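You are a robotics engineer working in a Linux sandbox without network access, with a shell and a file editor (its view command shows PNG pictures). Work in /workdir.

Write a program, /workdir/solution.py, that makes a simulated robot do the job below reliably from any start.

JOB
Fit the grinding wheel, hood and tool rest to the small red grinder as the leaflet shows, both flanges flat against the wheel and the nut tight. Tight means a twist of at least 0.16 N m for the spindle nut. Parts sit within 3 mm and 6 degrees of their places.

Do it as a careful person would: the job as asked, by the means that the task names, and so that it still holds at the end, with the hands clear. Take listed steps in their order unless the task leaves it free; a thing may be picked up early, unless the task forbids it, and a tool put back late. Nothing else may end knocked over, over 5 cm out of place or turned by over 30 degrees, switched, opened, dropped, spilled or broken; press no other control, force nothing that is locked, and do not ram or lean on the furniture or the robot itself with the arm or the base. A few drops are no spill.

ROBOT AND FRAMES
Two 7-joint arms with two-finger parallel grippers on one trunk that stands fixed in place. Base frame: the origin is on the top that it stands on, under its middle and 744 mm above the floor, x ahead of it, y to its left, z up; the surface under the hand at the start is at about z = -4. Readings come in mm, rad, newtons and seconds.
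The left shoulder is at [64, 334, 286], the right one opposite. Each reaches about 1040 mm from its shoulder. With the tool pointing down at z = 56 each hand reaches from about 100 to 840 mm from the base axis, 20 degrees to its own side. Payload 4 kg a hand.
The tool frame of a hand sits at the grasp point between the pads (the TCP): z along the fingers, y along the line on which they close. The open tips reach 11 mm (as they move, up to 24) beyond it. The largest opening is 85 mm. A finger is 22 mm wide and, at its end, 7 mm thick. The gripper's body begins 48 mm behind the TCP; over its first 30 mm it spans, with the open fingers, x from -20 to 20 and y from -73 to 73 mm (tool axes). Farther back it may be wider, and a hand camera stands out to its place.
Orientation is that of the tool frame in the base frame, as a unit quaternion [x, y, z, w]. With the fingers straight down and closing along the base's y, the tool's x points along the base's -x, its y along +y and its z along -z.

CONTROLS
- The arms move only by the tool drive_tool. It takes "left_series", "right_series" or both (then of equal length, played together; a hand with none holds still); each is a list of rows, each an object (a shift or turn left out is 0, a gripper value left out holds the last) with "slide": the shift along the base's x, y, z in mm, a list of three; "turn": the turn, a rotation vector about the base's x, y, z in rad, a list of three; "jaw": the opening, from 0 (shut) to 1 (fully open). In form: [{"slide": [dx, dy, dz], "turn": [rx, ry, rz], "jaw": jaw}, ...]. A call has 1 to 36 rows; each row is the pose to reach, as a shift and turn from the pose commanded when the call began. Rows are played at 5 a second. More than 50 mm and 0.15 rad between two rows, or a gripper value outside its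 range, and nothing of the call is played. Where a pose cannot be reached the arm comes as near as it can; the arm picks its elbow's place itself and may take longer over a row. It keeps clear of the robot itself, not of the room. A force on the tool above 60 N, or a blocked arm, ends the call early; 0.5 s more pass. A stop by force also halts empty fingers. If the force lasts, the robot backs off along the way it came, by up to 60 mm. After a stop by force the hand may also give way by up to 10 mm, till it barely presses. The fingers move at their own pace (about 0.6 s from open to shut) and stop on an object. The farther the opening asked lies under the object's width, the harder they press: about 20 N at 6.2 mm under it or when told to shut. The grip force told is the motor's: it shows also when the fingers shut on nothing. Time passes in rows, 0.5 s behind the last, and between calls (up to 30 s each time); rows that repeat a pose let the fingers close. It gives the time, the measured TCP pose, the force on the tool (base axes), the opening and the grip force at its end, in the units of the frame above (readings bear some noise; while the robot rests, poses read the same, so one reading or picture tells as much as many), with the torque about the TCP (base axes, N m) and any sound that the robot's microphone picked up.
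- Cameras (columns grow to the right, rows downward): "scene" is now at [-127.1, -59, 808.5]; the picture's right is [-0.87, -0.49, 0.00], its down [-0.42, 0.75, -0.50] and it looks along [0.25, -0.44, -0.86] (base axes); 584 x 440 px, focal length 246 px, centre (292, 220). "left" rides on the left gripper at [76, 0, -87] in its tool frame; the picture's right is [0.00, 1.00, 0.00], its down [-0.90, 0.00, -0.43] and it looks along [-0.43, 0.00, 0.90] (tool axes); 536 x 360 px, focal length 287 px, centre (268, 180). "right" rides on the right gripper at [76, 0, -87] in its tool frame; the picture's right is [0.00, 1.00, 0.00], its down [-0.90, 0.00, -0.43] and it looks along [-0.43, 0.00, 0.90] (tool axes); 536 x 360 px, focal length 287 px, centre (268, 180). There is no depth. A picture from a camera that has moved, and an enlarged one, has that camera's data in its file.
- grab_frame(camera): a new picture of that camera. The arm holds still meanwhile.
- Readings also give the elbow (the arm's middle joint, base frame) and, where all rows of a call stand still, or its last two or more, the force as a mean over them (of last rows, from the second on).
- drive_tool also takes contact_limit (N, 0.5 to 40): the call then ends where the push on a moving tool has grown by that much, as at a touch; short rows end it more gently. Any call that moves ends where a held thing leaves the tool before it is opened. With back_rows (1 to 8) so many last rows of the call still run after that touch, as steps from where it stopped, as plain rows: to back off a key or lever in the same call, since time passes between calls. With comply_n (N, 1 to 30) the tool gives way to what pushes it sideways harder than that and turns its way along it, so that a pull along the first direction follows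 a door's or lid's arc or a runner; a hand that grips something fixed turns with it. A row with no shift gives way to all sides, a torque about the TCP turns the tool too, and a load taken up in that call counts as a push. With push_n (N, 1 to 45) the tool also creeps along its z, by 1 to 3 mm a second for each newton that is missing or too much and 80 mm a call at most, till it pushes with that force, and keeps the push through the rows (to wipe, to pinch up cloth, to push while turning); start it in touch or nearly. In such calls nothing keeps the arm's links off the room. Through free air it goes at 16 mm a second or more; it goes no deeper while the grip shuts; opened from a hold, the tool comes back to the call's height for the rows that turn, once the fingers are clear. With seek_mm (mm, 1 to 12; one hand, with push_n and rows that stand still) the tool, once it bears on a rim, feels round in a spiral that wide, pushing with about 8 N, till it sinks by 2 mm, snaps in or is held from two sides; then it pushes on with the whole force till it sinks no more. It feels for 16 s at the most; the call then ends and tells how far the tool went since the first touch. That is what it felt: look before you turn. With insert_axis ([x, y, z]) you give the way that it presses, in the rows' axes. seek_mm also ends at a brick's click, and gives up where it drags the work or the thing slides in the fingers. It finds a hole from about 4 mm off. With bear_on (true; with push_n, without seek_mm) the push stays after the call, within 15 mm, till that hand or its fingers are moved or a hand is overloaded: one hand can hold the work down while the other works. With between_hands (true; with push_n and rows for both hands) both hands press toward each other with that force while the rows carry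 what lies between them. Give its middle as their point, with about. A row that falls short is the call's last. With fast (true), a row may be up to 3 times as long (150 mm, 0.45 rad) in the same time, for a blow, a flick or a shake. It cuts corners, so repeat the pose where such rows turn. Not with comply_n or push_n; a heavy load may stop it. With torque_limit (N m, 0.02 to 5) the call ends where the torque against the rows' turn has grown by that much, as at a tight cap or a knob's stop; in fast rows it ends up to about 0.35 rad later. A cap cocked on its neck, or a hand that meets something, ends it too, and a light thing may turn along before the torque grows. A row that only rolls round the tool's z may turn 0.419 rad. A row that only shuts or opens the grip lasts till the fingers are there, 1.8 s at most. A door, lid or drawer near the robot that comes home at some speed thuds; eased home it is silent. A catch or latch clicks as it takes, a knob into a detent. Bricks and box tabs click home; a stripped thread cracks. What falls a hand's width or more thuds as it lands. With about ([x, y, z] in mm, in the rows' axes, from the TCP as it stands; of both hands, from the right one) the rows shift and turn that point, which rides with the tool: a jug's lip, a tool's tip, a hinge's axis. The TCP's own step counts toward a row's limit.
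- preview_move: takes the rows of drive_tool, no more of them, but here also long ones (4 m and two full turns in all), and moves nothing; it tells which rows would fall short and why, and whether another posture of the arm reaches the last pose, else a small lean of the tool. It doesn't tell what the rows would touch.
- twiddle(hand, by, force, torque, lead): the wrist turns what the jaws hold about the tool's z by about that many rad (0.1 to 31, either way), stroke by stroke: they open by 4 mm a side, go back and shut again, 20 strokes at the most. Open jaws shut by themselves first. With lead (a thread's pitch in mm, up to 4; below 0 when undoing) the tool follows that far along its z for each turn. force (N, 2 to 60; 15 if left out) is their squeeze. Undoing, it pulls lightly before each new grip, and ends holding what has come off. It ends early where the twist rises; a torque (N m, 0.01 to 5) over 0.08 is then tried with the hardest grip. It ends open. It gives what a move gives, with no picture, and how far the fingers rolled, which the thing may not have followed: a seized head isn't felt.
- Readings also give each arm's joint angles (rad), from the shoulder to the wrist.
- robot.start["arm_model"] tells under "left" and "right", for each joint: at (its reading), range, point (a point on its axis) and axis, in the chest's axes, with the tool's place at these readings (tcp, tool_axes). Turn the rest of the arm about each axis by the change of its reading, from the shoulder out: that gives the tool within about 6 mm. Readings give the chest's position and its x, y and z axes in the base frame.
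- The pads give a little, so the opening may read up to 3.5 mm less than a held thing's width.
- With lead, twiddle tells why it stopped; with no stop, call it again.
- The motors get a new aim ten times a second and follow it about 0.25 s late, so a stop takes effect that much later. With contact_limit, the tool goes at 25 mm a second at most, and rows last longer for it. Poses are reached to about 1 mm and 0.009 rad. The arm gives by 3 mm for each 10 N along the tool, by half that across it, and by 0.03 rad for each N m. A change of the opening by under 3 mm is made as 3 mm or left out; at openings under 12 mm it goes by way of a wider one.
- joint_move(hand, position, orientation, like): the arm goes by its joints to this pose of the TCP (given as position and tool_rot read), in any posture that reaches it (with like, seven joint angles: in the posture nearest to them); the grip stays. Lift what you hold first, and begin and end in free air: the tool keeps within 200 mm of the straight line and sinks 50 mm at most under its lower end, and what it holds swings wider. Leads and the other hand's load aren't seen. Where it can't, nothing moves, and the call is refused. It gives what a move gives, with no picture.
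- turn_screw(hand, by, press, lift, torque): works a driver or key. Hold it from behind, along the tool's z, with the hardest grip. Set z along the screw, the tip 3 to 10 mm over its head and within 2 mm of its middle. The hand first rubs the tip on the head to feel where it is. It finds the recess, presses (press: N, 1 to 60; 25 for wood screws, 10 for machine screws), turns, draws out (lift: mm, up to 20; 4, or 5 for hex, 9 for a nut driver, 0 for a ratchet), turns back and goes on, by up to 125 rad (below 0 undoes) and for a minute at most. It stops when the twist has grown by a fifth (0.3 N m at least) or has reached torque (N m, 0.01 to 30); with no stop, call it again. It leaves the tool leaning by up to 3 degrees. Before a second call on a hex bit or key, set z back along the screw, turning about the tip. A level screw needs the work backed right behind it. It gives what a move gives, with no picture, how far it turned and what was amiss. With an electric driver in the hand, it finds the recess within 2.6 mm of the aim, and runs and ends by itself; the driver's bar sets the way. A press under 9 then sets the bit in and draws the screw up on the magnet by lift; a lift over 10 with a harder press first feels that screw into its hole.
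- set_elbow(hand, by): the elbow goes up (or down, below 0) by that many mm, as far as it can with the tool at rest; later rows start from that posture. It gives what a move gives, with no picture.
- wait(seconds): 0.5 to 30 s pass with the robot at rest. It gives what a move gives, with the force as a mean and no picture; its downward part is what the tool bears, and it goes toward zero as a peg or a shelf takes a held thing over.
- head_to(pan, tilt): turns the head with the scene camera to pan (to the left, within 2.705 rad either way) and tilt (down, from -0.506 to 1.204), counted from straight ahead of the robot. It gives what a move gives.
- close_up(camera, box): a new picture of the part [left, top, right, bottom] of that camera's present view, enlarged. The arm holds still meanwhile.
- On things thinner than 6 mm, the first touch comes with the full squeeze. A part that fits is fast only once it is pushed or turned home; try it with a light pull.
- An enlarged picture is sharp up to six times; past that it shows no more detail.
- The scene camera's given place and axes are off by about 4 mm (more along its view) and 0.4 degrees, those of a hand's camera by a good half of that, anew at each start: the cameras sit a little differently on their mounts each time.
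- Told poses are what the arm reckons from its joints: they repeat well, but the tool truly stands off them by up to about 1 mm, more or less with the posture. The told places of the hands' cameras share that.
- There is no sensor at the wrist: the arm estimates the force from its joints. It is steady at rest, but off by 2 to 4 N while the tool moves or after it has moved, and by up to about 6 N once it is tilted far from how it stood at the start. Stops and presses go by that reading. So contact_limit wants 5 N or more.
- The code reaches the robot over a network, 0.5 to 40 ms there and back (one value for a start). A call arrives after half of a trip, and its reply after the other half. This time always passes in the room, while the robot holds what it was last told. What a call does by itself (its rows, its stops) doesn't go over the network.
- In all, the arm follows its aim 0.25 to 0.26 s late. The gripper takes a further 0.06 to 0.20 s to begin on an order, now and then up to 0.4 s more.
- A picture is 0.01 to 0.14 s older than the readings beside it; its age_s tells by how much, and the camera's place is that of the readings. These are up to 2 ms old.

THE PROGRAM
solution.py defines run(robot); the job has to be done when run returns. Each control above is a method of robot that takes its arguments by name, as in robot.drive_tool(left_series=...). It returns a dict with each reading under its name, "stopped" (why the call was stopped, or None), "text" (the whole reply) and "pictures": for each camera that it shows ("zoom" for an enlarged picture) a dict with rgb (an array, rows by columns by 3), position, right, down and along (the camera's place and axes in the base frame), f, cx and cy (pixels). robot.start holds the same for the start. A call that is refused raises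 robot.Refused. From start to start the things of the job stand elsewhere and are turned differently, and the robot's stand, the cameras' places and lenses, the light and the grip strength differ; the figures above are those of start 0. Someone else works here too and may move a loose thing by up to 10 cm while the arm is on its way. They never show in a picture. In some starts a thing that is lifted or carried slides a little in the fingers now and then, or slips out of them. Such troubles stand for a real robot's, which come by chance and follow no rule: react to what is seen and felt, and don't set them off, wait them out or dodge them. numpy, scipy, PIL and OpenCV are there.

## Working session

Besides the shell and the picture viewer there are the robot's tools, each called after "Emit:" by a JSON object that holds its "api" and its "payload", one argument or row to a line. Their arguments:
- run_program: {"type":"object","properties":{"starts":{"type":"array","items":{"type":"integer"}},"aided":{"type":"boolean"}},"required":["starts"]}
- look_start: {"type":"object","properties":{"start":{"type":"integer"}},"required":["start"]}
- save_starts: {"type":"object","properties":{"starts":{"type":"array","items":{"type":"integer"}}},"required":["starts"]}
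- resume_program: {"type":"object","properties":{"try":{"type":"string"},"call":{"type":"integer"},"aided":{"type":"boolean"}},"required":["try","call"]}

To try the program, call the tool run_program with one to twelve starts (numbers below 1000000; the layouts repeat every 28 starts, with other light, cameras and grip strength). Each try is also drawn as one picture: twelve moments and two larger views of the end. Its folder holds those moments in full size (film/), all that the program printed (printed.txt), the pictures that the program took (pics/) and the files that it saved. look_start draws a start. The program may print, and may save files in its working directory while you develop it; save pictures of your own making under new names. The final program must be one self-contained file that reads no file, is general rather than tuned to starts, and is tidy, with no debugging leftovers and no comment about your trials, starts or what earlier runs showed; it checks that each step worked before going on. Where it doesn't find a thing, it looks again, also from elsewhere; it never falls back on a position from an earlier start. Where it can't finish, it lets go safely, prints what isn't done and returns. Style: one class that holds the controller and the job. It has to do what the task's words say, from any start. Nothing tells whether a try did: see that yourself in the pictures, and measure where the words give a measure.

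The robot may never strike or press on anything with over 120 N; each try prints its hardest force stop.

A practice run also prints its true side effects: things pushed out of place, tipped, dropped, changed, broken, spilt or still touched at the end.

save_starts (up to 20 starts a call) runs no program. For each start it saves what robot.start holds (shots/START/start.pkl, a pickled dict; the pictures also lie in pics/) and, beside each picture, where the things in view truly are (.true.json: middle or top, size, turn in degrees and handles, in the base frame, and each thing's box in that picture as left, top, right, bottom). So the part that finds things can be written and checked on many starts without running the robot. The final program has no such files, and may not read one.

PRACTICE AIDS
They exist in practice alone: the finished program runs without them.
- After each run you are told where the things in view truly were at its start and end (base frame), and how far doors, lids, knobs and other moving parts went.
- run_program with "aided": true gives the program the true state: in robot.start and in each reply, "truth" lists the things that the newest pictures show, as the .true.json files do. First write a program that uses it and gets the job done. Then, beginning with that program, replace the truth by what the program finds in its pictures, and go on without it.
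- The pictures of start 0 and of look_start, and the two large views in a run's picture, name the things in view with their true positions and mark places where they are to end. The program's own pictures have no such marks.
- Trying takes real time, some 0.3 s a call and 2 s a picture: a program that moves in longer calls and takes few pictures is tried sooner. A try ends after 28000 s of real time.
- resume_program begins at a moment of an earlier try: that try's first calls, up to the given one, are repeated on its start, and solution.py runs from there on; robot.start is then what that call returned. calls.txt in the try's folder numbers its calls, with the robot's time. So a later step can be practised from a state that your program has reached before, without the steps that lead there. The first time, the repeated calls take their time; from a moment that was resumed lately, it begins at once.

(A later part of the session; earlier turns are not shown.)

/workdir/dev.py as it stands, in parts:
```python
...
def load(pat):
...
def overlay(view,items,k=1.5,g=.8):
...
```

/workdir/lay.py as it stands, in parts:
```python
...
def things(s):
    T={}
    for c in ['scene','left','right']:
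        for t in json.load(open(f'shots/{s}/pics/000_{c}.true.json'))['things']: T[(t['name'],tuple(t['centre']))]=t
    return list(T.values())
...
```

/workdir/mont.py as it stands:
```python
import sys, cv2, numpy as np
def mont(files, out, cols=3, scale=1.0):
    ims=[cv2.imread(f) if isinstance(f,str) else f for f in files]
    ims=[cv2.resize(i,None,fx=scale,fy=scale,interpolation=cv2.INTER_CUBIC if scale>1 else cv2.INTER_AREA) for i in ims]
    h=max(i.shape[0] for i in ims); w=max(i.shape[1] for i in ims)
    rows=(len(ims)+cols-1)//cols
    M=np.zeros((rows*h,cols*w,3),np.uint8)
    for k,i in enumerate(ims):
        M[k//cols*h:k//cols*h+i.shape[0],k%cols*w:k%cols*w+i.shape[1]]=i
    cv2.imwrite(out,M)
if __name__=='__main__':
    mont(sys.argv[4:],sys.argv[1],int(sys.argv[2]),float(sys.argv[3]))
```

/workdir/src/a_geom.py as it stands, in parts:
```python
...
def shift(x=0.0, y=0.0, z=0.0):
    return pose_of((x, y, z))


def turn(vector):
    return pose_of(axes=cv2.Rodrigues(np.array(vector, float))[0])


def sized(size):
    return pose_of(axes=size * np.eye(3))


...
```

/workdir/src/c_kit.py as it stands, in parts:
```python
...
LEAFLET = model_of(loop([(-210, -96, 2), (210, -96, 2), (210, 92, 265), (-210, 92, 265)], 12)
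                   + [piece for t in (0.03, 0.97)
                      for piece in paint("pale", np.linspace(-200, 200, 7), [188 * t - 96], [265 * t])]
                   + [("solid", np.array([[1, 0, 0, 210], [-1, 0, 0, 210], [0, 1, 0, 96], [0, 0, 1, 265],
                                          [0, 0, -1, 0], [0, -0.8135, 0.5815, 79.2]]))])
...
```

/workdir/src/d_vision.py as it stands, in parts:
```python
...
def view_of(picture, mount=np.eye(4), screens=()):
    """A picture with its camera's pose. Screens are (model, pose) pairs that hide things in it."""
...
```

```bash
cd /workdir && sed -n 300,600p src/g_job.py; cat hook.py mk.sh ov.py
```

```text
    def find(self, name, places):
        """Looks for a thing round each of the places in turn."""
        self.things.pop(name, None)
        views = []
        for place in places:
            centre = np.array([*place[:2], self.bench + 30])
            try:
                views.append(self.look_at(centre, 440, views, lowest=self.bench + 330))
            except Trouble:
                continue
            for pose in self.spot(name, views[-1], centre, 330):
                return self.note(name, pose)
        raise Trouble(f"the {name} is not to be found")

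    def find_leaflets(self):
        pan = self.state["head pan, tilt"][0]
        for swing in (0.7, 0):
            self.call("head_to", pan=0.7 * pan + swing, tilt=0.75)
            view = self.picture("scene")
            for pose in self.spot("leaflet", view, on_level(view, view["centre"], 150), 520):
                if all(np.linalg.norm(pose[:3, 3] - other[:3, 3]) > 300
                       for name, (_, other) in self.things.items() if "leaflet" in name):
                    self.things[f"leaflet {len(self.things)}"] = (dict(LEAFLET), pose)
                    self.note_open(carry(pose, [(-130, 0, 0), (130, 0, 0)]))

    def measure_grinder(self):
        """Measures the grinder's place and the kit's size from three sides."""
        views = []
        for _ in range(3):
            pose = self.things["grinder"][1]
            views.append(self.look_at(carry(pose, (35, 0, -20)), 250, views[::2]))
            views.append(self.enlarge(views[-1], carry(pose, [(-30, 0, 0), (SPINDLE_END, 0, 0)]), 30))
            confirmed, pose = refine(views, [(GRINDER, ALONE)], pose, (3, 3, 2, 0, 0, 0.03, 0.02), (3, *FINE))
            self.note("grinder", pose)
        if confirmed < 0.35:
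            raise Trouble("the grinder does not look as it should")

    def at_grinder(self, x=0.0, y=0.0, z=0.0):
        """The pose of a place on the grinder that is given at the kit's nominal size."""
        return rigid(self.things["grinder"][1] @ shift(x, y, z))

    def round_grinder(self, side):
        """Places to look at, first those on this side along the spindle."""
        return [self.at_grinder(side * x - 40, y)[:3, 3]
                for x, y in ((310, 20), (310, 20), (-310, 20), (560, 0), (0, 200), (0, -200), (-560, 0), (310, 20))]

    def survey(self):
        """Folds the arms out of the way and finds the things of the job."""
        head = view_of(self.robot.start["pictures"]["scene"])
        gaze = on_level(head, head["centre"], self.bench)
        for self.hand in HANDS:
            self.calibrate()
            self.parked.clear()
            self.park()
        self.parked.update(HANDS)
        self.find_leaflets()
        self.find("grinder", [gaze, gaze] + [(300, y) for y in (0, -400, 400, -650, 650)])
        self.measure_grinder()
        for name, side in (("hood", -1), ("tool rest", -1), ("rack", 1)):
            self.find(name, self.round_grinder(side))

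    # ------------------------------------------------------------ taking a part

    def way_in(self, name):
        """A part's seat, the direction from which it comes, and how far out it meets what it has to pass."""
        part = PARTS[name]
        if name not in STACK:
            return self.at_grinder(*part.seat), Z, [PEG_DEPTH * self.size]
        ends = [SPINDLE_END] + [PARTS["bush"].seat[0] + PARTS["bush"].faces[1]] * (name == "wheel")
        return self.at_grinder(*part.seat), X, [(end - part.faces[0] - part.seat[0]) * self.size for end in ends]

    def course_in(self, name, tool, roll):
        """Where the tool starts and ends when it fits a part that it holds so."""
        seat, way, gates = self.way_in(name)
        stages = [(gates[0] + STAND_OFF, roll), (0, roll)]
        if name == "nut":
            stages[1:] = [((THREAD_START - PARTS[name].seat[0]) * self.size, roll - angle) for angle in (0, 0.6)]
        return [seat @ shift(*out * way) @ turn(angle * X) @ tool for out, angle in stages]

    def plan(self, name):
        """The easiest way to take a part from where it is to its seat."""
        poses = np.array([rigid(self.things[name][1]) @ likeness for likeness in likenesses(name)])
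        rolls, plans = np.array(ROLLS if name in STACK else [0]), []
        for grasp in grasps(name, self.size):
            widths = (grasp.width, grasp.width + PLAY)
            take = self.effort([approach(pose @ grasp.tool) for pose in poses], widths, [name])
            take += 3 * (1 - poses[:, 2, 2])
            put = self.effort([self.course_in(name, grasp.tool, roll) for roll in rolls], widths, [name])
            put += 1.5 * (rolls - 0.3 * (name == "nut")) ** 2
            plans += [Plan(take[k].min() + put[k].min() + grasp.cost + 0.4 * (hand in self.parked),
                           hand, grasp, poses[take[k].argmin()], rolls[put[k].argmin()])
                      for k, hand in enumerate(HANDS)]
        best = min(plans, key=lambda plan: plan.cost)
        if best.cost > IMPOSSIBLE:
            raise Trouble(f"no hand can bring the {name} to its place")
        return best

    def sight(self, name, pose, spread, axes=np.eye(3)):
        """Looks closely at a part that should be near this pose. Returns its pose, or None."""
        model, pose = PARTS[name].model, pose @ sized(self.size)
        zoom = self.enlarge(self.blank_view(), carry(pose, model["edge"][:, :3]), 14)
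        guesses = [pose] + [pose @ ABOUT_FACE] * ("flange" in name or name == "tool rest")
        confirmed, pose = best_of(refine([zoom], [(model, ALONE)], guess, spread, (3, *FINE), axes)
                                  for guess in guesses)
        return rigid(pose) if confirmed > 0.4 else None

    def take(self, name):
        """Goes to a part, looks at it on the way down, grips it and lifts it clear."""
        plan = self.plan(name)
        self.use(plan.hand)
        pose, grasp = plan.part, plan.grasp
        self.travel(approach(pose @ grasp.tool), FULL_OPENING)
        spread = (3, 3, 0.1, 0, 0, 0.04, 0) if name in STACK else (3, 3, 1, 0.01, 0.01, 0.04, 0)
        for stage in (1, 2):
            seen = self.sight(name, pose, spread)
            if seen is None:
                raise Lost(f"the {name} is not where it was")
            self.things[name] = (PARTS[name].model, seen @ sized(self.size))
            if np.linalg.norm(difference(pose, seen)[1]) > 0.3:
                raise Trouble(f"the {name} stands otherwise than it seemed")
            pose = seen
            if stage == 1:
                self.move(approach(pose @ grasp.tool)[1])
        self.move(approach(pose @ grasp.tool)[1], opening=grasp.width + PLAY)
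        self.move(pose @ grasp.tool, contact_limit=8)
        self.jaw(0)
        if abs(self.reading("gripper_width") - grasp.width) > 3:
            raise Trouble(f"the fingers missed the {name}")
        held = inverse(self.tool()) @ pose
        self.held = (name, shift(y=inverse(grasp.tool)[1, 3] - held[1, 3]) @ held)
        del self.things[name]
        self.racked = [part for part in self.racked if part != name]
        self.slide(32 * (pose[:3, 2] if name == "hood" else Z), step=8)
        return plan

    # ------------------------------------------------------------ fitting a part

    def measure_held(self):
        """Measures, in the same pictures, how the part sits in the fingers and where the grinder stands."""
        (name, held), tool = self.held, self.tool()
        model, guess = PARTS[name].model, tool @ held @ sized(self.size)
        wide = self.picture()
        views = [wide, self.enlarge(wide, carry(guess, model["edge"][:, :3]), 16)]
        spread = (2, 0.5, 2, 0.02, 0.04, 0.02, 0)
        confirmed, pose = refine(views[1:], [(model, ALONE)], guess, spread, FINE, tool[:3, :3])
        if confirmed < 0.3:
            raise Trouble(f"the {name} does not show in the fingers")
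        self.held = (name, inverse(tool) @ rigid(pose))
        for view in views:
            view["screens"].append((model, pose))
        self.remeasure_grinder(views)

    def remeasure_grinder(self, views):
        confirmed, pose = refine(views, [(GRINDER, ALONE)], self.things["grinder"][1],
                                 (0.3, 0.3, 0.15, 0, 0, 0.001, 0), FINE)
        if confirmed > 0.3:
            self.things["grinder"] = (GRINDER, pose)

    def insert(self, name, roll):
        """Slides the held part to its seat. Where it catches, it backs off and tries a little aside."""
        self.travel(self.course_in(name, inverse(self.held[1]), roll))
        end = (THREAD_START - PARTS[name].seat[0]) * self.size * (name == "nut")
        for across, up in ((0, 0), (0, 0), (0, 1.6), (0, -1.6), (1.6, 0), (-1.6, 0), (0, 3), (0, -3)):
            self.measure_held()
            seat, way, gates = self.way_in(name)
            aside = across * Y + up * np.cross(way, Y)

            def station(out, angle=roll):
                return seat @ shift(*aside + out * way) @ turn(angle * X) @ inverse(self.held[1])

            self.move(station(gates[0] + 5))
            for out in [gate - depth for gate in gates for depth in (3, 7)] + [end - 3]:
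                self.move(station(out), step=2)
                reached = out + self.lag()[0] @ seat[:3, :3] @ way
                if reached > out + 2.2:
                    break
            if reached < end + 2.5:
                if name == "nut":
                    self.move(station(end - 3, roll - 0.6))
                return
            self.move(station(gates[0] + STAND_OFF), step=5)
        raise Trouble(f"the {name} does not go to its seat")

    def let_go(self):
        """Opens the fingers a little and draws the hand back along them."""
        name, held = self.held
        self.things[name], self.held = (PARTS[name].model, self.tool() @ held @ sized(self.size)), None
        self.move(self.tool())
        self.jaw(self.reading("gripper_width") + PLAY)
        self.move(approach(self.aim[self.hand])[1], step=10)

    def off_seat(self, name):
        """How far, in mm and rad, a part that is in view stands from its seat."""
        seat = self.way_in(name)[0]
        guess = pose_of(self.things[name][1][:3, 3], seat[:3, :3])
        spread = (1, 0.2, 0.1, 0, 0.01, 0.01, 0) if name in STACK else (1, 1, 1, 0.02, 0.02, 0.02, 0)
        pose = self.sight(name, guess, spread, seat[:3, :3])
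        if pose is None:
            raise Lost(f"the {name} is not in its place")
        self.things[name] = (PARTS[name].model, pose @ sized(self.size))
        return np.linalg.norm(difference(seat, pose), axis=1)

    # ------------------------------------------------------------ tightening the nut

    def twist(self):
        """The torque on the tool about the spindle, in N m."""
        spindle = self.at_grinder()
        lever = (self.tool()[:3, 3] - spindle[:3, 3]) / 1000
        return spindle[:3, 0] @ (self.reading("torque") + np.cross(lever, self.reading("contact_force")))

    def tighten(self):
        """Turns the nut down stroke by stroke, till the twist stays well over what is asked."""
        seat = self.way_in("nut")[0]
        options = [(grasp.tool @ side, grasp.cost + 0.5 * (side is ABOUT_FACE) - sweep + middle ** 2,
                    np.linspace(middle + sweep / 2, middle - sweep / 2, int(sweep / 0.14) + 2))
                   for grasp in grasps("nut", self.size)[::2] if grasp.tool[0, 3] > 2
                   for side in (ALONE, ABOUT_FACE) for sweep in (1.2, 0.8, 0.5) for middle in (0, -0.3, 0.3, -0.6, 0.6)]
        width = PARTS["nut"].width * self.size
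        courses = [[*approach(seat @ turn(rolls[0] * X) @ tool)[1:],
                    *(seat @ turn(roll * X) @ tool for roll in (rolls.mean(), rolls[-1]))] for tool, _, rolls in options]
        choice = self.choose(self.effort(courses, (width, width + PLAY), ["nut"]) + [cost for _, cost, _ in options])
        tool, _, rolls = options[choice]
        self.travel(courses[choice], FULL_OPENING)
        self.remeasure_grinder([self.picture()])
        seat = self.way_in("nut")[0]
        self.move(seat @ turn(rolls[0] * X) @ tool, contact_limit=8, opening=width + PLAY)
        thread = (THREAD_START - PARTS["nut"].seat[0]) / PITCH * 2 * np.pi
        turned, twists = 0, [0] * 4
        while np.mean(twists[-4:]) < 1.4 * TIGHT or np.median(twists[-3:]) < TIGHT:
            if turned > 1.7 * thread:
                raise Trouble("the nut does not come tight")
            stroke = [seat @ turn(roll * X) @ tool for roll in (rolls[:4] if twists[-1] > 1.4 * TIGHT else rolls)]
            self.jaw(0)
            self.play([shift(*-seat[:3, 0]) @ pose for pose in stroke[1:]])
            loaded = self.twist()
            self.jaw(width + PLAY)
            twists.append(loaded - self.twist())
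            turned += rolls[0] - rolls[len(stroke) - 1]
            self.play(stroke[-2::-1])
        self.things["nut"] = (NUT, seat @ sized(self.size))
        self.move(approach(self.aim[self.hand])[1], step=10)

    # ------------------------------------------------------------ the whole job

    def fit_part(self, name):
        for _ in range(4):
            try:
                self.insert(name, self.take(name).roll)
                self.let_go()
                if name == "nut":
                    self.tighten()
                self.jaw(FULL_OPENING)
                distance, angle = self.off_seat(name)
                if distance < 2.8 and angle < 0.1:
                    return
            except Trouble as trouble:
                print(trouble)
                if self.held:
                    raise
                self.slide(60 * Z)
        raise Trouble(f"the {name} is not fitted")

    def work(self):
        self.survey()
        for name in PARTS:
            self.fit_part(name)
        self.look_at(self.at_grinder(SOCKET_X)[:3, 3], 300)


def run(robot):
    Fitter(robot).work()


# ---- dev hook
import pickle, time, traceback, sys
np.set_printoptions(suppress=True, precision=1, linewidth=200)
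_log = open('log.txt', 'w'); _F = {'n': 0, 'self': None, 'last': None}
def P(*a):
    print('%4d %5.0f' % (len(_F.get('rec', [])), _F['self'].state['time_s'] if _F['self'] else 0), *a, file=_log, flush=True)
def _ps(T): return '%s y%.1f t%.1f k%.3f' % (T[:3, 3], np.degrees(heading(T)), np.degrees(np.arccos(rigid(T)[2, 2].clip(-1, 1))), np.linalg.norm(T[:3, 0]))
def _overlay(view, items, k=1.0):
    im = np.ascontiguousarray((255 * (view['rgb'][:, :, ::-1] / 255.) ** .8).astype(np.uint8))
    for model, pose in items:
        f = probe(view, model, pose, .5)
        if not f: continue
        ok = (f['weights'] * (np.abs(f['offsets']) < max(1, .25 * f['zoom']))).max(1)
        for p, o in zip(f['pixels'], ok):
            cv2.circle(im, tuple(((p - .5) * 16).astype(int).tolist()), 14, (0, 255, 0) if o > .4 else (255, 0, 255), -1, cv2.LINE_AA, 4)
    return cv2.resize(im, (536, 360))
_fit = fit
def fit(scene, spread, blurs):
    values, counts = _fit(scene, spread, blurs)
    S = scene(values); V = {}
    for v, m, p in S: V.setdefault(id(v['rgb']), (v, []))[1].append((m, p))
    fr = sys._getframe(1)
    while fr.f_code.co_name not in vars(Fitter): fr = fr.f_back
    tag = fr.f_code.co_name + '_' + str(fr.f_locals.get('name', '')).replace(' ', '')
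    _F['n'] += 1
    cv2.imwrite('o%03d_%s.jpg' % (_F['n'], tag), np.hstack([_overlay(*x) for x in list(V.values())[-2:]]))
    P('  fit', _F['n'], tag, 'share %.2f' % share(counts), int(counts[:, 1].sum()), _ps(S[0][2]), 'f%d' % S[-1][0]['f'], np.where(np.asarray(spread) < .14, 1000, 1) * values)
    return values, counts
_search = search
def search(*a, **k):
    t = time.process_time(); r = _search(*a, **k); P('  search %.1fs' % (time.process_time() - t), ['%.2f' % s for s, _ in r]); return r
_NAMES = {'collar': 'spacer collar', 'inner flange': 'wheel flange', 'outer flange': 'wheel flange', 'bush': 'reducing bush', 'wheel': 'grinding wheel', 'nut': 'spindle nut', 'hood': 'wheel hood', 'tool rest': 'tool rest', 'rack': 'wheel rack', 'leaflet': 'leaflet', 'holder': 'peg holder'}
_MID = {'inner flange': (-2.5, 0, 0), 'outer flange': (2.5, 0, 0), 'hood': (0, 23.3, 9.7), 'tool rest': (0, 0, -24.1), 'rack': (0, 0, 16), 'leaflet': (0, 0, 132.5), 'holder': (0, 0, 17)}
def _cmp(self, name, pose):
    key = 'leaflet' if 'leaflet' in name else name
    T = [t for t in _F.get('truth', []) if t['name'] == _NAMES.get(key)]
    if not T: return ''
    c = carry(pose, _MID.get(key, (0, 0, 0))); t = min(T, key=lambda t: np.linalg.norm(c - t['centre']))
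    return 'ERR %s true %s yaw %s tilt %s' % (c - t['centre'], t['centre'], t['yaw'], t['tilt'])
def _wrap(name, after=None):
    f = getattr(Fitter, name, None)
    if f is None: return
    def g(self, *a, **k):
        _F['self'] = self
        try: r = f(self, *a, **k)
        except Trouble as e:
            P('!!', name, e); raise
        if after: after(self, r, *a, **k)
        return r
    setattr(Fitter, name, g)
def _call(self, r, control, **k):
    _F.setdefault('rec', []).append((control, k, {a: ({c: {x: y for x, y in p.items() if x != 'rgb'} for c, p in b.items()} if a == 'pictures' else b) for a, b in r.items()}))
    if r.get('truth'):
        names = {t['name'] for t in r['truth']}
        _F['truth'] = [t for t in _F.get('truth', []) if t['name'] not in names or t['name'] == 'leaflet' and t not in r['truth']] + r['truth']
    ex = [l for l in r['text'].split('\n') if not l.startswith(('left', 'right', 'chest', 'head', 'time'))]
    if ex and control in ('drive_tool', 'joint_move', 'wait'): P('  text', control, ex)
_wrap('call', _call)
_wrap('note', lambda s, r, name, pose: P('note', name, _ps(pose), _cmp(s, name, pose)))
_wrap('find_leaflets', lambda s, r: [P('note', n, _ps(p), _cmp(s, n, p)) for n, (_, p) in s.things.items() if 'leaflet' in n])
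_wrap('by_joints', lambda s, r, g, j: P('  jm', s.hand, sys._getframe(2).f_code.co_name, g[:3, 3], j, s.reading('joint angles') * JOINT_SIGNS[s.hand]))
_wrap('travel', lambda s, r, c, *a, **k: P('  travel', s.hand, c[0][:3, 3], 'tilt %.2f' % np.arccos(-c[0][2, 2].clip(-1, 1)), s.reading('joint angles') * JOINT_SIGNS[s.hand], 'plan', s.posture(c)))
_wrap('plan', lambda s, r, n: P('PLAN', n, r.hand, 'cost %.2f' % r.cost, 'grasp', r.grasp.tool[:3, 3], r.grasp.tool[:3, 0], 'pick tilt %.2f' % np.arccos(r.part[2, 2].clip(-1, 1)), 'roll', r.roll))
_wrap('sight', lambda s, r, n, *a: P('sight', n, None if r is None else _ps(r) + ' ' + _cmp(s, n, r @ sized(s.size))))
_wrap('off_seat', lambda s, r, n: P('OFF', n, '%.1f %.3f' % tuple(r), (inverse(s.way_in(n)[0]) @ s.things[n][1])[:3, 3]))
_wrap('measure_held', lambda s, r: P('held', s.held[0], s.held[1][:3, 3], _cmp(s, s.held[0], s.tool() @ s.held[1] @ sized(s.size)), 'G', _ps(s.things['grinder'][1])))
def _mv(s, r, *a, **k):
    fr = sys._getframe(2)
    if fr.f_code.co_name == 'insert':
        R = s.at_grinder()[:3, :3]; P('  push', round(fr.f_locals.get('out', 99), 1), 'lag', s.lag()[0] @ R, 'F', s.reading('contact_force') @ R, 'w', s.reading('gripper_width'))
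    if fr.f_code.co_name == 'tighten' and 'twists' in fr.f_locals: P('TWISTS', (100 * np.array(fr.f_locals['twists'][4:])).astype(int), 'turned %.1f' % fr.f_locals['turned'], fr.f_locals['rolls'][[0, -1]])
_wrap('move', _mv)
for _n in ('take', 'insert', 'tighten', 'find'): _wrap(_n)
_run = run
def run(robot):
    t = time.process_time()
    try: _run(robot)
    except Exception:
        P(traceback.format_exc()); print(traceback.format_exc()[-300:])
    P('cpu %.0f' % (time.process_time() - t))
    pickle.dump(({a: ({c: {x: y for x, y in p.items() if x != 'rgb'} for c, p in b.items()} if a == 'pictures' else b) for a, b in robot.start.items()}, _F.get('rec')), open('rec.pkl', 'wb'))
#!/bin/bash
cd /workdir; if [ "$1" = final ]; then cat src/[a-z]_*.py > solution.py; else cat src/[a-z]_*.py hook.py $1 > solution.py; fi; python -m py_compile solution.py && (python -m pyflakes solution.py 2>/dev/null | head; wc -l solution.py)
import sys,glob,cv2,numpy as np
from mont import mont
# ov.py RUN:START:n,n,n ...
ims=[]
for a in sys.argv[1:]:
    r,s,ns=a.split(':'); d=f'runs/{int(r):03d}_start{s}'
    for n in ns.split(','):
        f=glob.glob(f'{d}/pics/{int(n[1:]):03d}_*.png' if n[0]=='p' else f'{d}/film/{int(n[1:]):02d}_*' if n[0]=='f' else f'{d}/o{int(n):03d}_*')[0]; im=cv2.imread(f)
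        parts=[cv2.resize(im,(536,360))] if n[0] in 'pf' else np.split(im,im.shape[1]//536,1)
        for p in parts:
            p=p.copy(); cv2.putText(p,f'{s}:{n}',(3,14),0,.5,(0,255,255)); ims.append(p)
mont(ims,'tmp/m.png',min(3,len(ims)) if len(ims)!=4 else 2,1)
```

```bash
cd /workdir && ls runs | tail -5 && ls runs/019_start1 | head -20 && ls runs/019_start1/film && cat dev.py lay.py tab.py && grep -v "  fit\|  text\|search" runs/019_start1/log.txt | cut -c1-190 | sed -n 1,400p | grep -n "hood" | head -40
```

```text
016_start9
017_start2
018_start0
018_start9
019_start1
calls.txt
film
film.png
log.txt
o001_calibrate_.jpg
o002_calibrate_.jpg
o003_calibrate_.jpg
o004_calibrate_.jpg
o005_spot_leaflet.jpg
o006_spot_leaflet.jpg
o007_spot_leaflet.jpg
o008_spot_leaflet.jpg
o009_spot_leaflet.jpg
o010_spot_leaflet.jpg
o011_spot_leaflet.jpg
o012_spot_leaflet.jpg
o013_spot_leaflet.jpg
o014_spot_leaflet.jpg
o015_spot_leaflet.jpg
o016_spot_leaflet.jpg
00_0s.png
01_36s.png
02_59s.png
03_93s.png
04_121s.png
05_172s.png
06_214s.png
07_297s.png
08_366s.png
09_506s.png
10_593s.png
11_662s.png
import glob,pickle,cv2,numpy as np
from mont import mont
from scipy.spatial.transform import Rotation as Rot
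np.set_printoptions(suppress=True,precision=2,linewidth=160)
def load(pat):
    out=[]
    for f in sorted(glob.glob(pat)):
        P=pickle.load(open(f,'rb')); P['rgb']=cv2.imdecode(P.pop('png'),1); P['file']=f
        c=P['cam']
        if c!='scene':
            P['tp']=np.array(P['state'][c+'_position']); P['tR']=Rot.from_quat(P['state'][c+'_tool_rot']).as_matrix(); P['w']=P['state'][c+'_gripper_width']
        out.append(P)
    return out
def bgr(P,g=1.0): return np.ascontiguousarray((255*(P['rgb'][:,:,::-1]/255.)**g).astype(np.uint8))
def _ray(P,uv):
    d=P['along']+((uv[0]-P['cx'])*P['right']+(uv[1]-P['cy'])*P['down'])/P['f']; return d/np.linalg.norm(d)
def tri(*obs):
    A=np.zeros((3,3)); b=np.zeros(3)
    for P,uv in obs:
        d=_ray(P,uv); M=np.eye(3)-np.outer(d,d); A+=M; b+=M@P['position']
    return np.linalg.solve(A,b)
def onplane(P,uv,X,n):
    d=_ray(P,uv); n=np.array(n,float); return P['position']+d*((np.array(X)-P['position'])@n)/(d@n)
def loadpic(f):
    import json
    P={k:np.array(v) if isinstance(v,list) else v for k,v in json.load(open(f+'.json')).items()}
    P['rgb']=cv2.imread(f+'.png')[:,:,::-1].copy(); return P
import os
for _f in sorted(glob.glob('/workdir/src/[a-e]_*.py')): exec(compile(open(_f).read(),_f,'exec'))
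def overlay(view,items,k=1.5,g=.8):
    im=cv2.resize(bgr(view,g),None,fx=k,fy=k,interpolation=cv2.INTER_CUBIC)
    for model,pose in items:
        f=probe(view,model,pose,.5)
        if not f: continue
        ok=(f['weights']*(np.abs(f['offsets'])<max(1,.25*f['zoom']))).max(1)
        for p,o in zip(f['pixels'],ok):
            cv2.circle(im,tuple(((p*k-.5)*16).astype(int)),18,(0,255,0) if o>.4 else (255,0,255),-1,cv2.LINE_AA,4)
    return im
import inspect,re
from scipy.spatial import cKDTree
def _same(view,model,pose,pts):
    allp=outline(dict(model,solid=[]),carry(inverse(pose),view['camera'][:3,3]))[0]
    d,i=cKDTree(allp).query(pts)
    return np.where((d<.02)[:,None],allp[i],pts)
_s=open('/workdir/src/d_vision.py').read(); _s=_s[_s.index('def fit('):_s.index('def support(')]
_s=_s.replace('def fit(','def fitd(').replace('carry(pose, found["points"])','carry(pose,_same(view,_,pose,found["points"]))')
exec(_s)
import json,pickle,numpy as np,cv2
from mont import mont
def things(s):
    T={}
    for c in ['scene','left','right']:
        for t in json.load(open(f'shots/{s}/pics/000_{c}.true.json'))['things']: T[(t['name'],tuple(t['centre']))]=t
    return list(T.values())
if __name__=='__main__':
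  ims=[]
  for s in range(28):
    st=pickle.load(open(f'shots/{s}/start.pkl','rb')); im=np.full((200,300,3),255,np.uint8)
    px=lambda p:(int(130-p[1]/7.5),int(165-p[0]/7.5))
    for t in things(s):
        a=np.radians(t['yaw']); R=np.array([[np.cos(a),-np.sin(a)],[np.sin(a),np.cos(a)]])
        c=[px(np.array(t['centre'][:2])+R@(np.array(t['size'][:2])*q/2)) for q in np.array([(1,1),(1,-1),(-1,-1),(-1,1)])]
        col={'leaflet':(150,150,150),'wheel rack':(0,150,200),'grinding wheel':(255,0,0),'wheel hood':(0,0,255),'tool rest':(0,0,0),'peg holder':(0,160,0)}.get(t['name'],(200,0,200) if 'clutch' in t['name'] else None)
        if col: cv2.polylines(im,[np.array(c)],True,col,1,cv2.LINE_AA)
    for h,y in(('left',330),('right',-330)):
        cv2.polylines(im,[np.array([px((60,y)),px(st[h+'_elbow']),px(st[h+'_position'])])],False,(200,120,60),2,cv2.LINE_AA); cv2.circle(im,px((60,y)),6,(0,0,0))
    P=st['pictures']['scene']; a=np.array(P['position'])-np.array(P['along'])*P['position'][2]/P['along'][2]
    cv2.drawMarker(im,px(a),(0,0,255),0,8); cv2.circle(im,px((0,0)),10,(0,0,0)); cv2.putText(im,str(s),(4,16),0,.6,(0,0,0)); cv2.rectangle(im,(0,0),(299,199),(0,0,0))
    ims.append(im)
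  mont(ims,'tmp/m.png',6)
import json,glob,pickle,sys
for s in map(int,sys.argv[1:]):
    T={}
    for c in ['scene','left','right']:
        for t in json.load(open(f'shots/{s}/pics/000_{c}.true.json'))['things']:
            T[(t['name'],tuple(t['centre']))]=t
    st=pickle.load(open(f'shots/{s}/start.pkl','rb'))
    print('==',s,st['left_position'],st['right_position'],st['head pan, tilt'])
    for (n,c),t in sorted(T.items()):
        if 'clutch' in n or 'knurled' in n: continue
        print('  ',n,[int(x) for x in c],[int(x) for x in t['size']],t['yaw'],t['tilt'],{k:v for k,v in t.items() if k not in('name','centre','size','yaw','tilt','box','foot_top_z')} or '')
15:  50    59 note hood [159.6 -62.8  56.7] y-107.0 t0.7 k0.944 ERR [-0.5  0.7  0.1] true [181.0, -70.0, 66.0] yaw -107.0 tilt 2
97: 367   528 PLAN hood right cost 0.00 grasp [-0.  58.1 41.7] [ 0.  1. -0.] pick tilt 0.01 roll 0
99: 371   534 sight hood [161.  -63.1  55.6] y-107.0 t2.0 k1.000 ERR [ 0.8  0.6 -0.5] true [181.0, -70.0, 66.0] yaw -107.0 tilt 2
100: 373   536 sight hood [161.1 -63.2  55.8] y-107.1 t2.5 k1.000 ERR [ 0.7  0.5 -0.1] true [181.0, -70.0, 66.0] yaw -107.0 tilt 2
102: 382   549 held hood [-57.9  -0.3  41.3] ERR [ 0.2 -0.  -0.1] true [340.0, -464.0, 137.0] yaw -83.0 tilt 0 G [ 315.3 -437.3   92.7] y-83.1 t0.0 k0.944
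107: 391   559 sight hood [ 318.  -467.2   89.3] y-83.1 t3.0 k1.000 ERR [0.3 0.4 0.6] true [339.0, -465.0, 99.0] yaw -83.0 tilt 2
108: 391   559 OFF hood 3.5 0.052 [-0.2 -0.9 -3.4]
109: 391   559 PLAN hood right cost 0.00 grasp [-0.  58.1 41.7] [ 0.  1. -0.] pick tilt 0.05 roll 0
111: 395   562 sight hood [ 317.7 -467.    88.9] y-83.1 t3.3 k1.000 ERR [-0.   0.6  0.3] true [339.0, -465.0, 99.0] yaw -83.0 tilt 2
112: 397   564 sight hood [ 317.9 -467.2   89.2] y-83.0 t3.4 k1.000 ERR [0.2 0.4 0.7] true [339.0, -465.0, 99.0] yaw -83.0 tilt 2
114: 406   573 held hood [-57.5   0.   41.4] ERR [-0.   0.3  0.3] true [339.0, -465.0, 137.0] yaw -83.0 tilt 1 G [ 315.2 -437.2   92.9] y-83.1 t0.0 k0.944
119: 415   584 sight hood [ 318.  -467.1   89.3] y-83.1 t3.4 k1.000 ERR [ 0.3 -0.3  0.7] true [339.0, -464.0, 99.0] yaw -83.0 tilt 3
120: 415   584 OFF hood 3.6 0.059 [-0.2 -0.8 -3.6]
121: 415   584 PLAN hood right cost 0.01 grasp [-0.  58.1 41.7] [ 0.  1. -0.] pick tilt 0.06 roll 0
123: 419   587 sight hood [ 317.9 -466.7   88.9] y-83.1 t3.6 k1.000 ERR [0.1 0.  0.4] true [339.0, -464.0, 99.0] yaw -83.0 tilt 3
124: 421   588 sight hood [ 317.9 -466.9   89.1] y-83.1 t3.6 k1.000 ERR [ 0.1 -0.2  0.6] true [339.0, -464.0, 99.0] yaw -83.0 tilt 3
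126: 430   598 held hood [-58.    0.1  41.1] ERR [-0.3  0.3  1.2] true [339.0, -465.0, 136.0] yaw -83.0 tilt 1 G [ 315.2 -437.1   93. ] y-83.1 t0.0 k0.944
131: 439   608 sight hood [ 317.8 -466.6   89.4] y-83.1 t3.3 k1.000 ERR [0.1 0.  0.7] true [339.0, -464.0, 99.0] yaw -83.0 tilt 2
132: 439   608 OFF hood 3.8 0.057 [-0.5 -0.9 -3.7]
133: 439   608 PLAN hood right cost 0.00 grasp [-0.  58.1 41.7] [ 0.  1. -0.] pick tilt 0.06 roll 0
135: 443   611 sight hood [ 317.9 -466.3   88.9] y-83.1 t3.3 k1.000 ERR [0.1 0.3 0.3] true [339.0, -464.0, 99.0] yaw -83.0 tilt 2
136: 445   612 sight hood [ 317.6 -466.4   88.9] y-83.1 t3.4 k1.000 ERR [-0.1  0.2  0.4] true [339.0, -464.0, 99.0] yaw -83.0 tilt 2
138: 454   622 held hood [-52.5   1.8  42.3] ERR [ 5.5 -0.4 14.5] true [339.0, -465.0, 122.0] yaw -83.0 tilt 1 G [ 315.4 -437.2   93.1] y-83.1 t0.0 k0.944
143: 460   627 held hood [-51.3   2.4  44.2] ERR [ 5.1 -0.2 14.7] true [336.0, -464.0, 122.0] yaw -83.0 tilt 5 G [ 315.2 -437.    93. ] y-83.1 t0.0 k0.944
148: 466   632 held hood [-49.8   2.8  45.8] ERR [ 5.3 -0.9 15.2] true [336.0, -463.0, 122.0] yaw -84.0 tilt 6 G [ 315.4 -437.3   93. ] y-83.1 t0.0 k0.944
153: 472   637 held hood [-48.8   3.5  48.1] ERR [ 5.  -1.5 14.9] true [336.0, -461.0, 121.0] yaw -83.0 tilt 6 G [ 315.3 -436.9   93. ] y-83.1 t0.0 k0.944
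157: 477   641 held hood [-47.9   4.1  50.4] ERR [ 5.  -1.9 14. ] true [336.0, -464.0, 122.0] yaw -85.0 tilt 6 G [ 315.4 -436.9   93. ] y-83.1 t0.0 k0.944
162: 483   646 held hood [-47.4   4.1  49.7] ERR [ 5.8 -2.2 14.1] true [337.0, -462.0, 124.0] yaw -85.0 tilt 4 G [ 315.4 -437.3   93.1] y-83.1 t0.0 k0.944
166: 488   650 held hood [-44.8   4.6  52.3] ERR [ 6.  -1.8 14.3] true [334.0, -463.0, 122.0] yaw -84.0 tilt 7 G [ 315.3 -437.1   93. ] y-83.2 t0.0 k0.944
170: 493   654 held hood [-45.7   4.   60.8] ERR [ 2.8 -1.8  8.4] true [334.0, -459.0, 122.0] yaw -85.0 tilt 6 G [ 315.4 -437.2   93.1] y-83.2 t0.0 k0.944
176: 498   662 !! insert the hood does not go to its seat
195:<run_path>.Trouble: the hood does not go to its seat
```

View /workdir/start0/pics/000_scene.png

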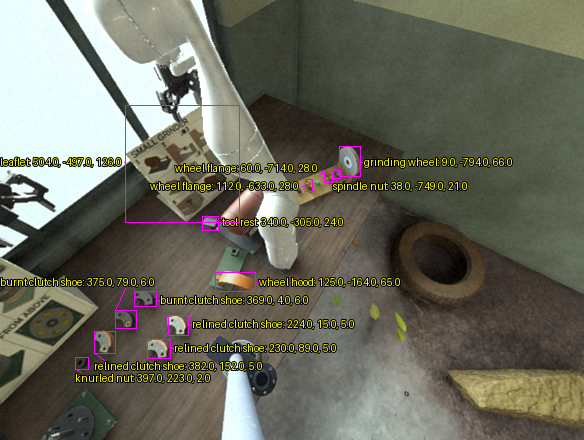

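View /workdir/runs/019_start1/film.png

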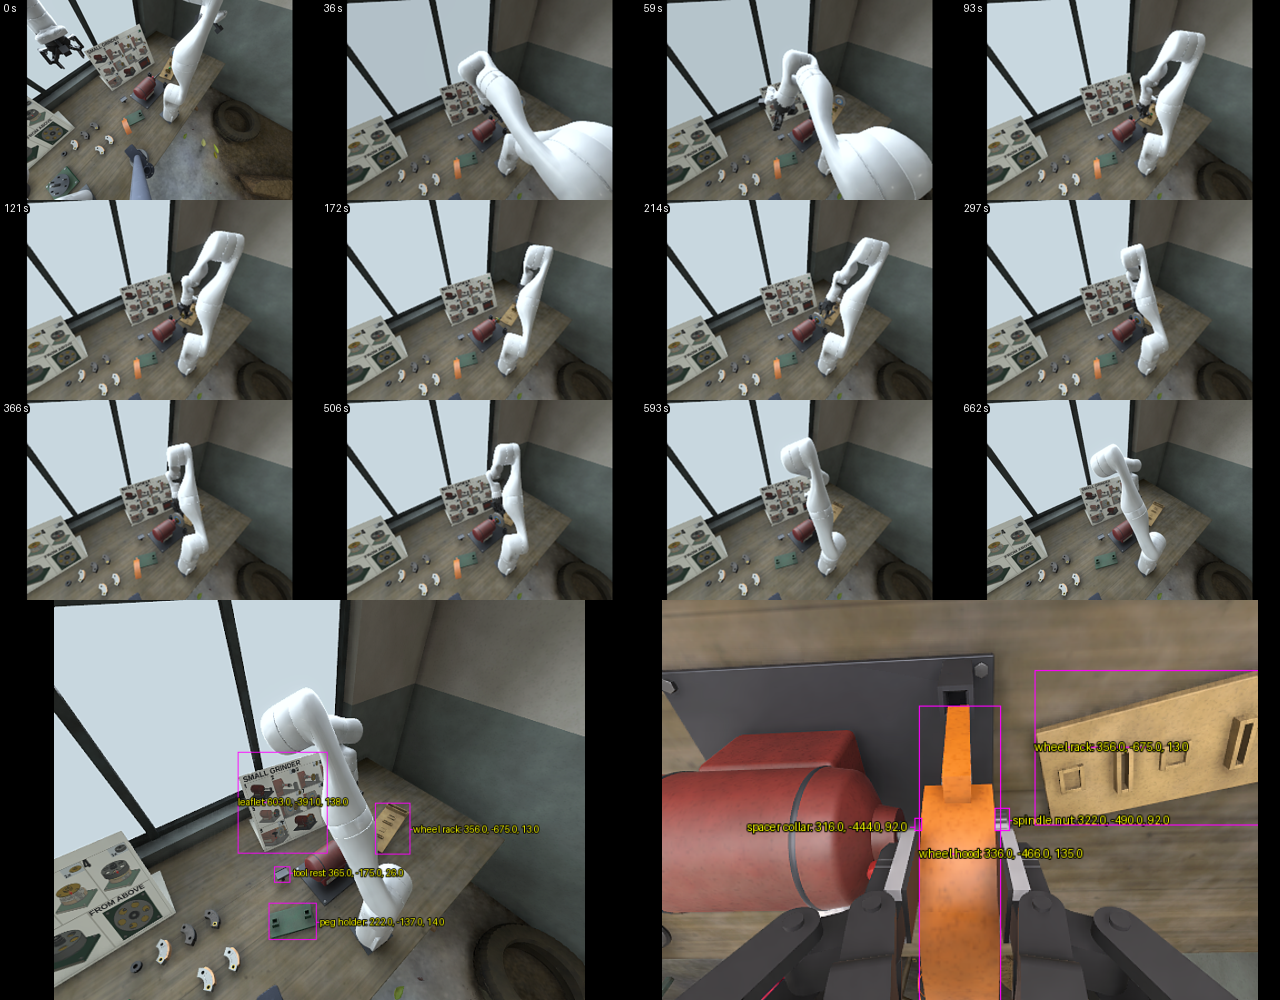

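```bash
cd /workdir && grep -v "  fit\|  text\|search\|push\|travel" runs/019_start1/log.txt | cut -c1-170 | sed -n 1,62p
```

```text
   5    10   jm right park [ 173.7 -671.7  850.6] [-1.2  0.   0.   0.3  0.   1.8  0. ] [-1.3  0.  -0.   0.3  0.   1.8 -0. ]
  10    20   jm left park [311.   71.9 850.6] [-0.8  0.   0.   0.3  0.   1.8  0. ] [-0.9 -0.   0.1  0.3 -0.   1.8  0. ]
  24    25 note leaflet 4 [ 801.  -395.4   -4. ] y87.7 t0.0 k0.937 
  24    25 note leaflet 5 [700.7 441.9  -4. ] y97.2 t0.0 k0.966 
  25    30   jm right use [ 173.7 -671.5  405.8] [-1.2  0.1  0.   1.4 -0.   1.6  0. ] [-1.3  0.1  0.   1.4 -0.   1.6 -0. ]
  30    36 note grinder [ 315.8 -436.6   95. ] y-83.1 t0.0 k0.931 
  35    43 note grinder [ 316.1 -437.1   94.9] y-83.1 t0.0 k0.930 
  40    47 note grinder [ 316.1 -436.6   91.4] y-83.1 t0.0 k0.944 
  45    54 note grinder [ 316.  -436.6   91.6] y-83.2 t0.0 k0.944 
  50    59 note hood [159.6 -62.8  56.7] y-107.0 t0.7 k0.944 ERR [-0.5  0.7  0.1] true [181.0, -70.0, 66.0] yaw -107.0 tilt 2
  56    63 note tool rest [ 365.4 -174.6   42.2] y88.8 t0.0 k0.944 ERR [ 0.4  0.4 -6.5] true [365.0, -175.0, 26.0] yaw 89.0 tilt 0
  62    72 note rack [ 356.1 -673.7   -1.8] y-69.0 t0.0 k0.944 ERR [0.1 1.3 0.3] true [356.0, -675.0, 13.0] yaw -69.0 tilt 0
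  62    72 PLAN collar right cost 0.35 grasp [ 3.   0.  19.9] [1. 0. 0.] pick tilt 0.00 roll 0.0
  66    81 sight collar [ 314.4 -564.4   17.5] y-69.6 t0.0 k1.000 ERR [ 0.4  0.6 -0.5] true [314.0, -565.0, 18.0] yaw 21.0 tilt 90
  68    82 sight collar [ 314.  -564.4   17.5] y-69.6 t0.0 k1.000 ERR [ 0.   0.6 -0.5] true [314.0, -565.0, 18.0] yaw 21.0 tilt 90
  77    91 held collar [-3.7  0.2 20.6] ERR [-0.2  0.8 -1.5] true [326.0, -520.0, 92.0] yaw 6.0 tilt 90 G [ 315.6 -436.4   92. ] y-83.1 t0.0 k0.944
  86   105 sight collar [ 316.7 -443.3   91.8] y-83.6 t0.3 k1.000 ERR [ 0.7  0.7 -0.2] true [316.0, -444.0, 92.0] yaw 7.0 tilt 90
  86   105 OFF collar 0.7 0.010 [ 0.6  0.2 -0.2]
  86   105 PLAN inner flange right cost 0.00 grasp [ 0.   0.  13.5] [1. 0. 0.] pick tilt 0.00 roll 0.0
  90   109 sight inner flange [ 329.3 -603.9   29.3] y-69.0 t0.0 k1.000 ERR [ 0.4  0.3 -0.7] true [328.0, -602.0, 30.0] yaw -159.0 tilt 90
  92   110 sight inner flange [ 329.  -604.    29.5] y-69.1 t0.0 k1.000 ERR [ 0.1  0.2 -0.5] true [328.0, -602.0, 30.0] yaw -159.0 tilt 90
 101   121 held inner flange [ 0.4 -0.2 12.9] ERR [0.9 0.5 0. ] true [325.0, -519.0, 92.0] yaw -173.0 tilt 91 G [ 316.  -436.6   92.1] y-83.0 t0.0 k0.944
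 110   134 sight inner flange [ 318.3 -457.2   92.4] y-83.2 t0.1 k1.000 ERR [0.  0.1 0.5] true [318.0, -455.0, 92.0] yaw -173.0 tilt 90
 110   134 OFF inner flange 1.0 0.003 [ 0.9 -0.2  0.4]
 110   134 PLAN bush right cost 0.27 grasp [ 9.  0. 21.] [1. 0. 0.] pick tilt 0.00 roll 0.0
 114   139 sight bush [ 344.4 -643.7   15.9] y-69.1 t0.0 k1.000 ERR [ 0.4  0.3 -0.1] true [344.0, -644.0, 16.0] yaw 21.0 tilt 90
 116   140 sight bush [ 344.4 -643.7   15.9] y-69.1 t0.0 k1.000 ERR [ 0.4  0.3 -0.1] true [344.0, -644.0, 16.0] yaw 21.0 tilt 90
 125   150 held bush [-8.6 -0.3 20.1] ERR [ 0.9  0.4 -0.1] true [326.0, -521.0, 93.0] yaw 7.0 tilt 90 G [ 315.9 -436.6   92.3] y-83.1 t0.0 k0.944
 134   163 sight bush [ 319.6 -467.2   92.6] y-83.1 t0.1 k1.000 ERR [ 0.6 -0.2  0.6] true [319.0, -467.0, 92.0] yaw 7.0 tilt 90
 134   163 OFF bush 1.3 0.002 [1.3 0.1 0.4]
 134   163 PLAN wheel right cost 0.00 grasp [ 0.   0.  52.4] [ 0. -1.  0.] pick tilt 0.00 roll 0.0
 138   167 sight wheel [ 394.8 -776.6   65.6] y-68.9 t0.0 k1.000 ERR [-0.2 -0.6 -0.4] true [395.0, -776.0, 66.0] yaw 21.0 tilt 90
 140   168 sight wheel [ 394.9 -776.4   65.5] y-68.7 t0.0 k1.000 ERR [-0.1 -0.4 -0.5] true [395.0, -776.0, 66.0] yaw 21.0 tilt 90
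 149   180 held wheel [-0.5 -0.4 53. ] ERR [ 0.5 -0.2 -0.4] true [325.0, -521.0, 92.0] yaw 7.0 tilt 90 G [ 315.8 -437.4   91.7] y-83.2 t0.0 k0.944
 160   193 sight wheel [ 319.4 -467.6   91.9] y-83.2 t0.1 k1.000 ERR [ 0.4 -0.6  0.9] true [319.0, -467.0, 91.0] yaw 7.0 tilt 90
 160   193 OFF wheel 0.8 0.002 [ 0.7 -0.1  0.3]
 160   193 PLAN outer flange right cost 1.58 grasp [15.2  0.  14.7] [ 0.9  0.  -0.4] pick tilt 0.00 roll 0.0
 164   200 sight outer flange [ 361.5 -687.9   29.3] y-69.1 t0.0 k1.000 ERR [ 0.3 -0.1 -0.7] true [362.0, -690.0, 30.0] yaw 21.0 tilt 90
 166   201 sight outer flange [ 361.4 -687.8   29.3] y-69.2 t0.0 k1.000 ERR [ 0.3  0.  -0.7] true [362.0, -690.0, 30.0] yaw 21.0 tilt 90
 175   211 held outer flange [-8.6  0.4 19.6] ERR [-0.3  0.4  0.5] true [325.0, -519.0, 91.0] yaw 7.0 tilt 90 G [ 315.6 -436.9   92.4] y-83.2 t0.0 k0.944
 184   222 sight outer flange [ 320.8 -477.8   92.2] y-83.2 t0.4 k1.000 ERR [ 0.  -0.2  0.2] true [321.0, -480.0, 92.0] yaw 7.0 tilt 90
 184   222 OFF outer flange 1.7 0.006 [ 1.6  0.3 -0.2]
 184   222 PLAN nut right cost 0.06 grasp [ 0.   0.  15.8] [1. 0. 0.] pick tilt 0.00 roll 0.15
 188   226 sight nut [ 376.7 -727.4   22.8] y-69.1 t0.0 k1.000 ERR [ 0.7  0.6 -0.2] true [376.0, -728.0, 23.0] yaw 21.0 tilt 90
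 190   227 sight nut [ 376.5 -727.4   23. ] y-69.2 t0.0 k1.000 ERR [ 0.5  0.6 -0. ] true [376.0, -728.0, 23.0] yaw 21.0 tilt 90
 199   238 held nut [ 0.5  0.1 16.1] ERR [ 0.8 -0.   0.9] true [324.0, -519.0, 92.0] yaw 7.0 tilt 90 G [ 315.7 -436.8   92.4] y-83.0 t0.0 k0.944
 365   527 TWISTS [  9  20  16   4  10   9  -5  -2   6  -1   1  -4   8  13  20 -11  29   5   0   4  -1  18  -3   3   0  -4  23  34  -5  -4  15  17  39   7   2  25  22  40
 367   528 sight nut [ 322.  -490.3   92.7] y-83.3 t0.1 k1.000 ERR [-0.  -0.3  0.7] true [322.0, -490.0, 92.0] yaw 7.0 tilt 90
 367   528 OFF nut 1.0 0.002 [1.  0.  0.2]
 367   528 PLAN hood right cost 0.00 grasp [-0.  58.1 41.7] [ 0.  1. -0.] pick tilt 0.01 roll 0
 371   534 sight hood [161.  -63.1  55.6] y-107.0 t2.0 k1.000 ERR [ 0.8  0.6 -0.5] true [181.0, -70.0, 66.0] yaw -107.0 tilt 2
 373   536 sight hood [161.1 -63.2  55.8] y-107.1 t2.5 k1.000 ERR [ 0.7  0.5 -0.1] true [181.0, -70.0, 66.0] yaw -107.0 tilt 2
 382   549 held hood [-57.9  -0.3  41.3] ERR [ 0.2 -0.  -0.1] true [340.0, -464.0, 137.0] yaw -83.0 tilt 0 G [ 315.3 -437.3   92.7] y-83.1 t0.0 k0.944
 391   559 sight hood [ 318.  -467.2   89.3] y-83.1 t3.0 k1.000 ERR [0.3 0.4 0.6] true [339.0, -465.0, 99.0] yaw -83.0 tilt 2
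 391   559 OFF hood 3.5 0.052 [-0.2 -0.9 -3.4]
 391   559 PLAN hood right cost 0.00 grasp [-0.  58.1 41.7] [ 0.  1. -0.] pick tilt 0.05 roll 0
 395   562 sight hood [ 317.7 -467.    88.9] y-83.1 t3.3 k1.000 ERR [-0.   0.6  0.3] true [339.0, -465.0, 99.0] yaw -83.0 tilt 2
 397   564 sight hood [ 317.9 -467.2   89.2] y-83.0 t3.4 k1.000 ERR [0.2 0.4 0.7] true [339.0, -465.0, 99.0] yaw -83.0 tilt 2
 406   573 held hood [-57.5   0.   41.4] ERR [-0.   0.3  0.3] true [339.0, -465.0, 137.0] yaw -83.0 tilt 1 G [ 315.2 -437.2   92.9] y-83.1 t0.0 k0.944
 415   584 sight hood [ 318.  -467.1   89.3] y-83.1 t3.4 k1.000 ERR [ 0.3 -0.3  0.7] true [339.0, -464.0, 99.0] yaw -83.0 tilt 3
 415   584 OFF hood 3.6 0.059 [-0.2 -0.8 -3.6]
 415   584 PLAN hood right cost 0.01 grasp [-0.  58.1 41.7] [ 0.  1. -0.] pick tilt 0.06 roll 0
```

```bash
cd /workdir && ls shots | wc -l && ls runs/019_start1/pics | head -30 | tr '\n' ' ' && cat > tmp/t.py <<'E'
from dev import *
from lay import things
ims=[]
for s in (1,3,8,12,20,25):
    st=pickle.load(open(f'shots/{s}/start.pkl','rb')); v=view_of(st['pictures']['scene'])
    it=[]
    for t in things(s):
        if t['name']=='leaflet':
            k=t['size'][0]/420
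            it.append((LEAFLET,shift(*t['centre'])@turn(np.radians(t['yaw'])*Z)@sized(k)@shift(z=-132.5))); print(s,t['centre'],t['size'],t['yaw'])
    ims.append(overlay(v,it,1.))
mont(ims,'tmp/m.png',3)
E
PYTHONPATH=. python tmp/t.py
```

```text
32
000_left.json 000_left.png 000_right.json 000_right.png 000_scene.json 000_scene.png 002_zoom.json 002_zoom.png 004_right.json 004_right.png 008_zoom.json 008_zoom.png 010_left.json 010_left.png 014_scene.json 014_scene.png 015_zoom.json 015_zoom.png 016_zoom.json 016_zoom.png 017_zoom.json 017_zoom.png 018_zoom.json 018_zoom.png 019_zoom.json 019_zoom.png 021_scene.json 021_scene.png 022_zoom.json 022_zoom.png Traceback (most recent call last):
  File "/workdir/tmp/t.py", line 1, in <module>
    from dev import *
  File "/workdir/dev.py", line 1, in <module>
    import glob,pickle,cv2,numpy as np
ModuleNotFoundError: No module named 'cv2'
```

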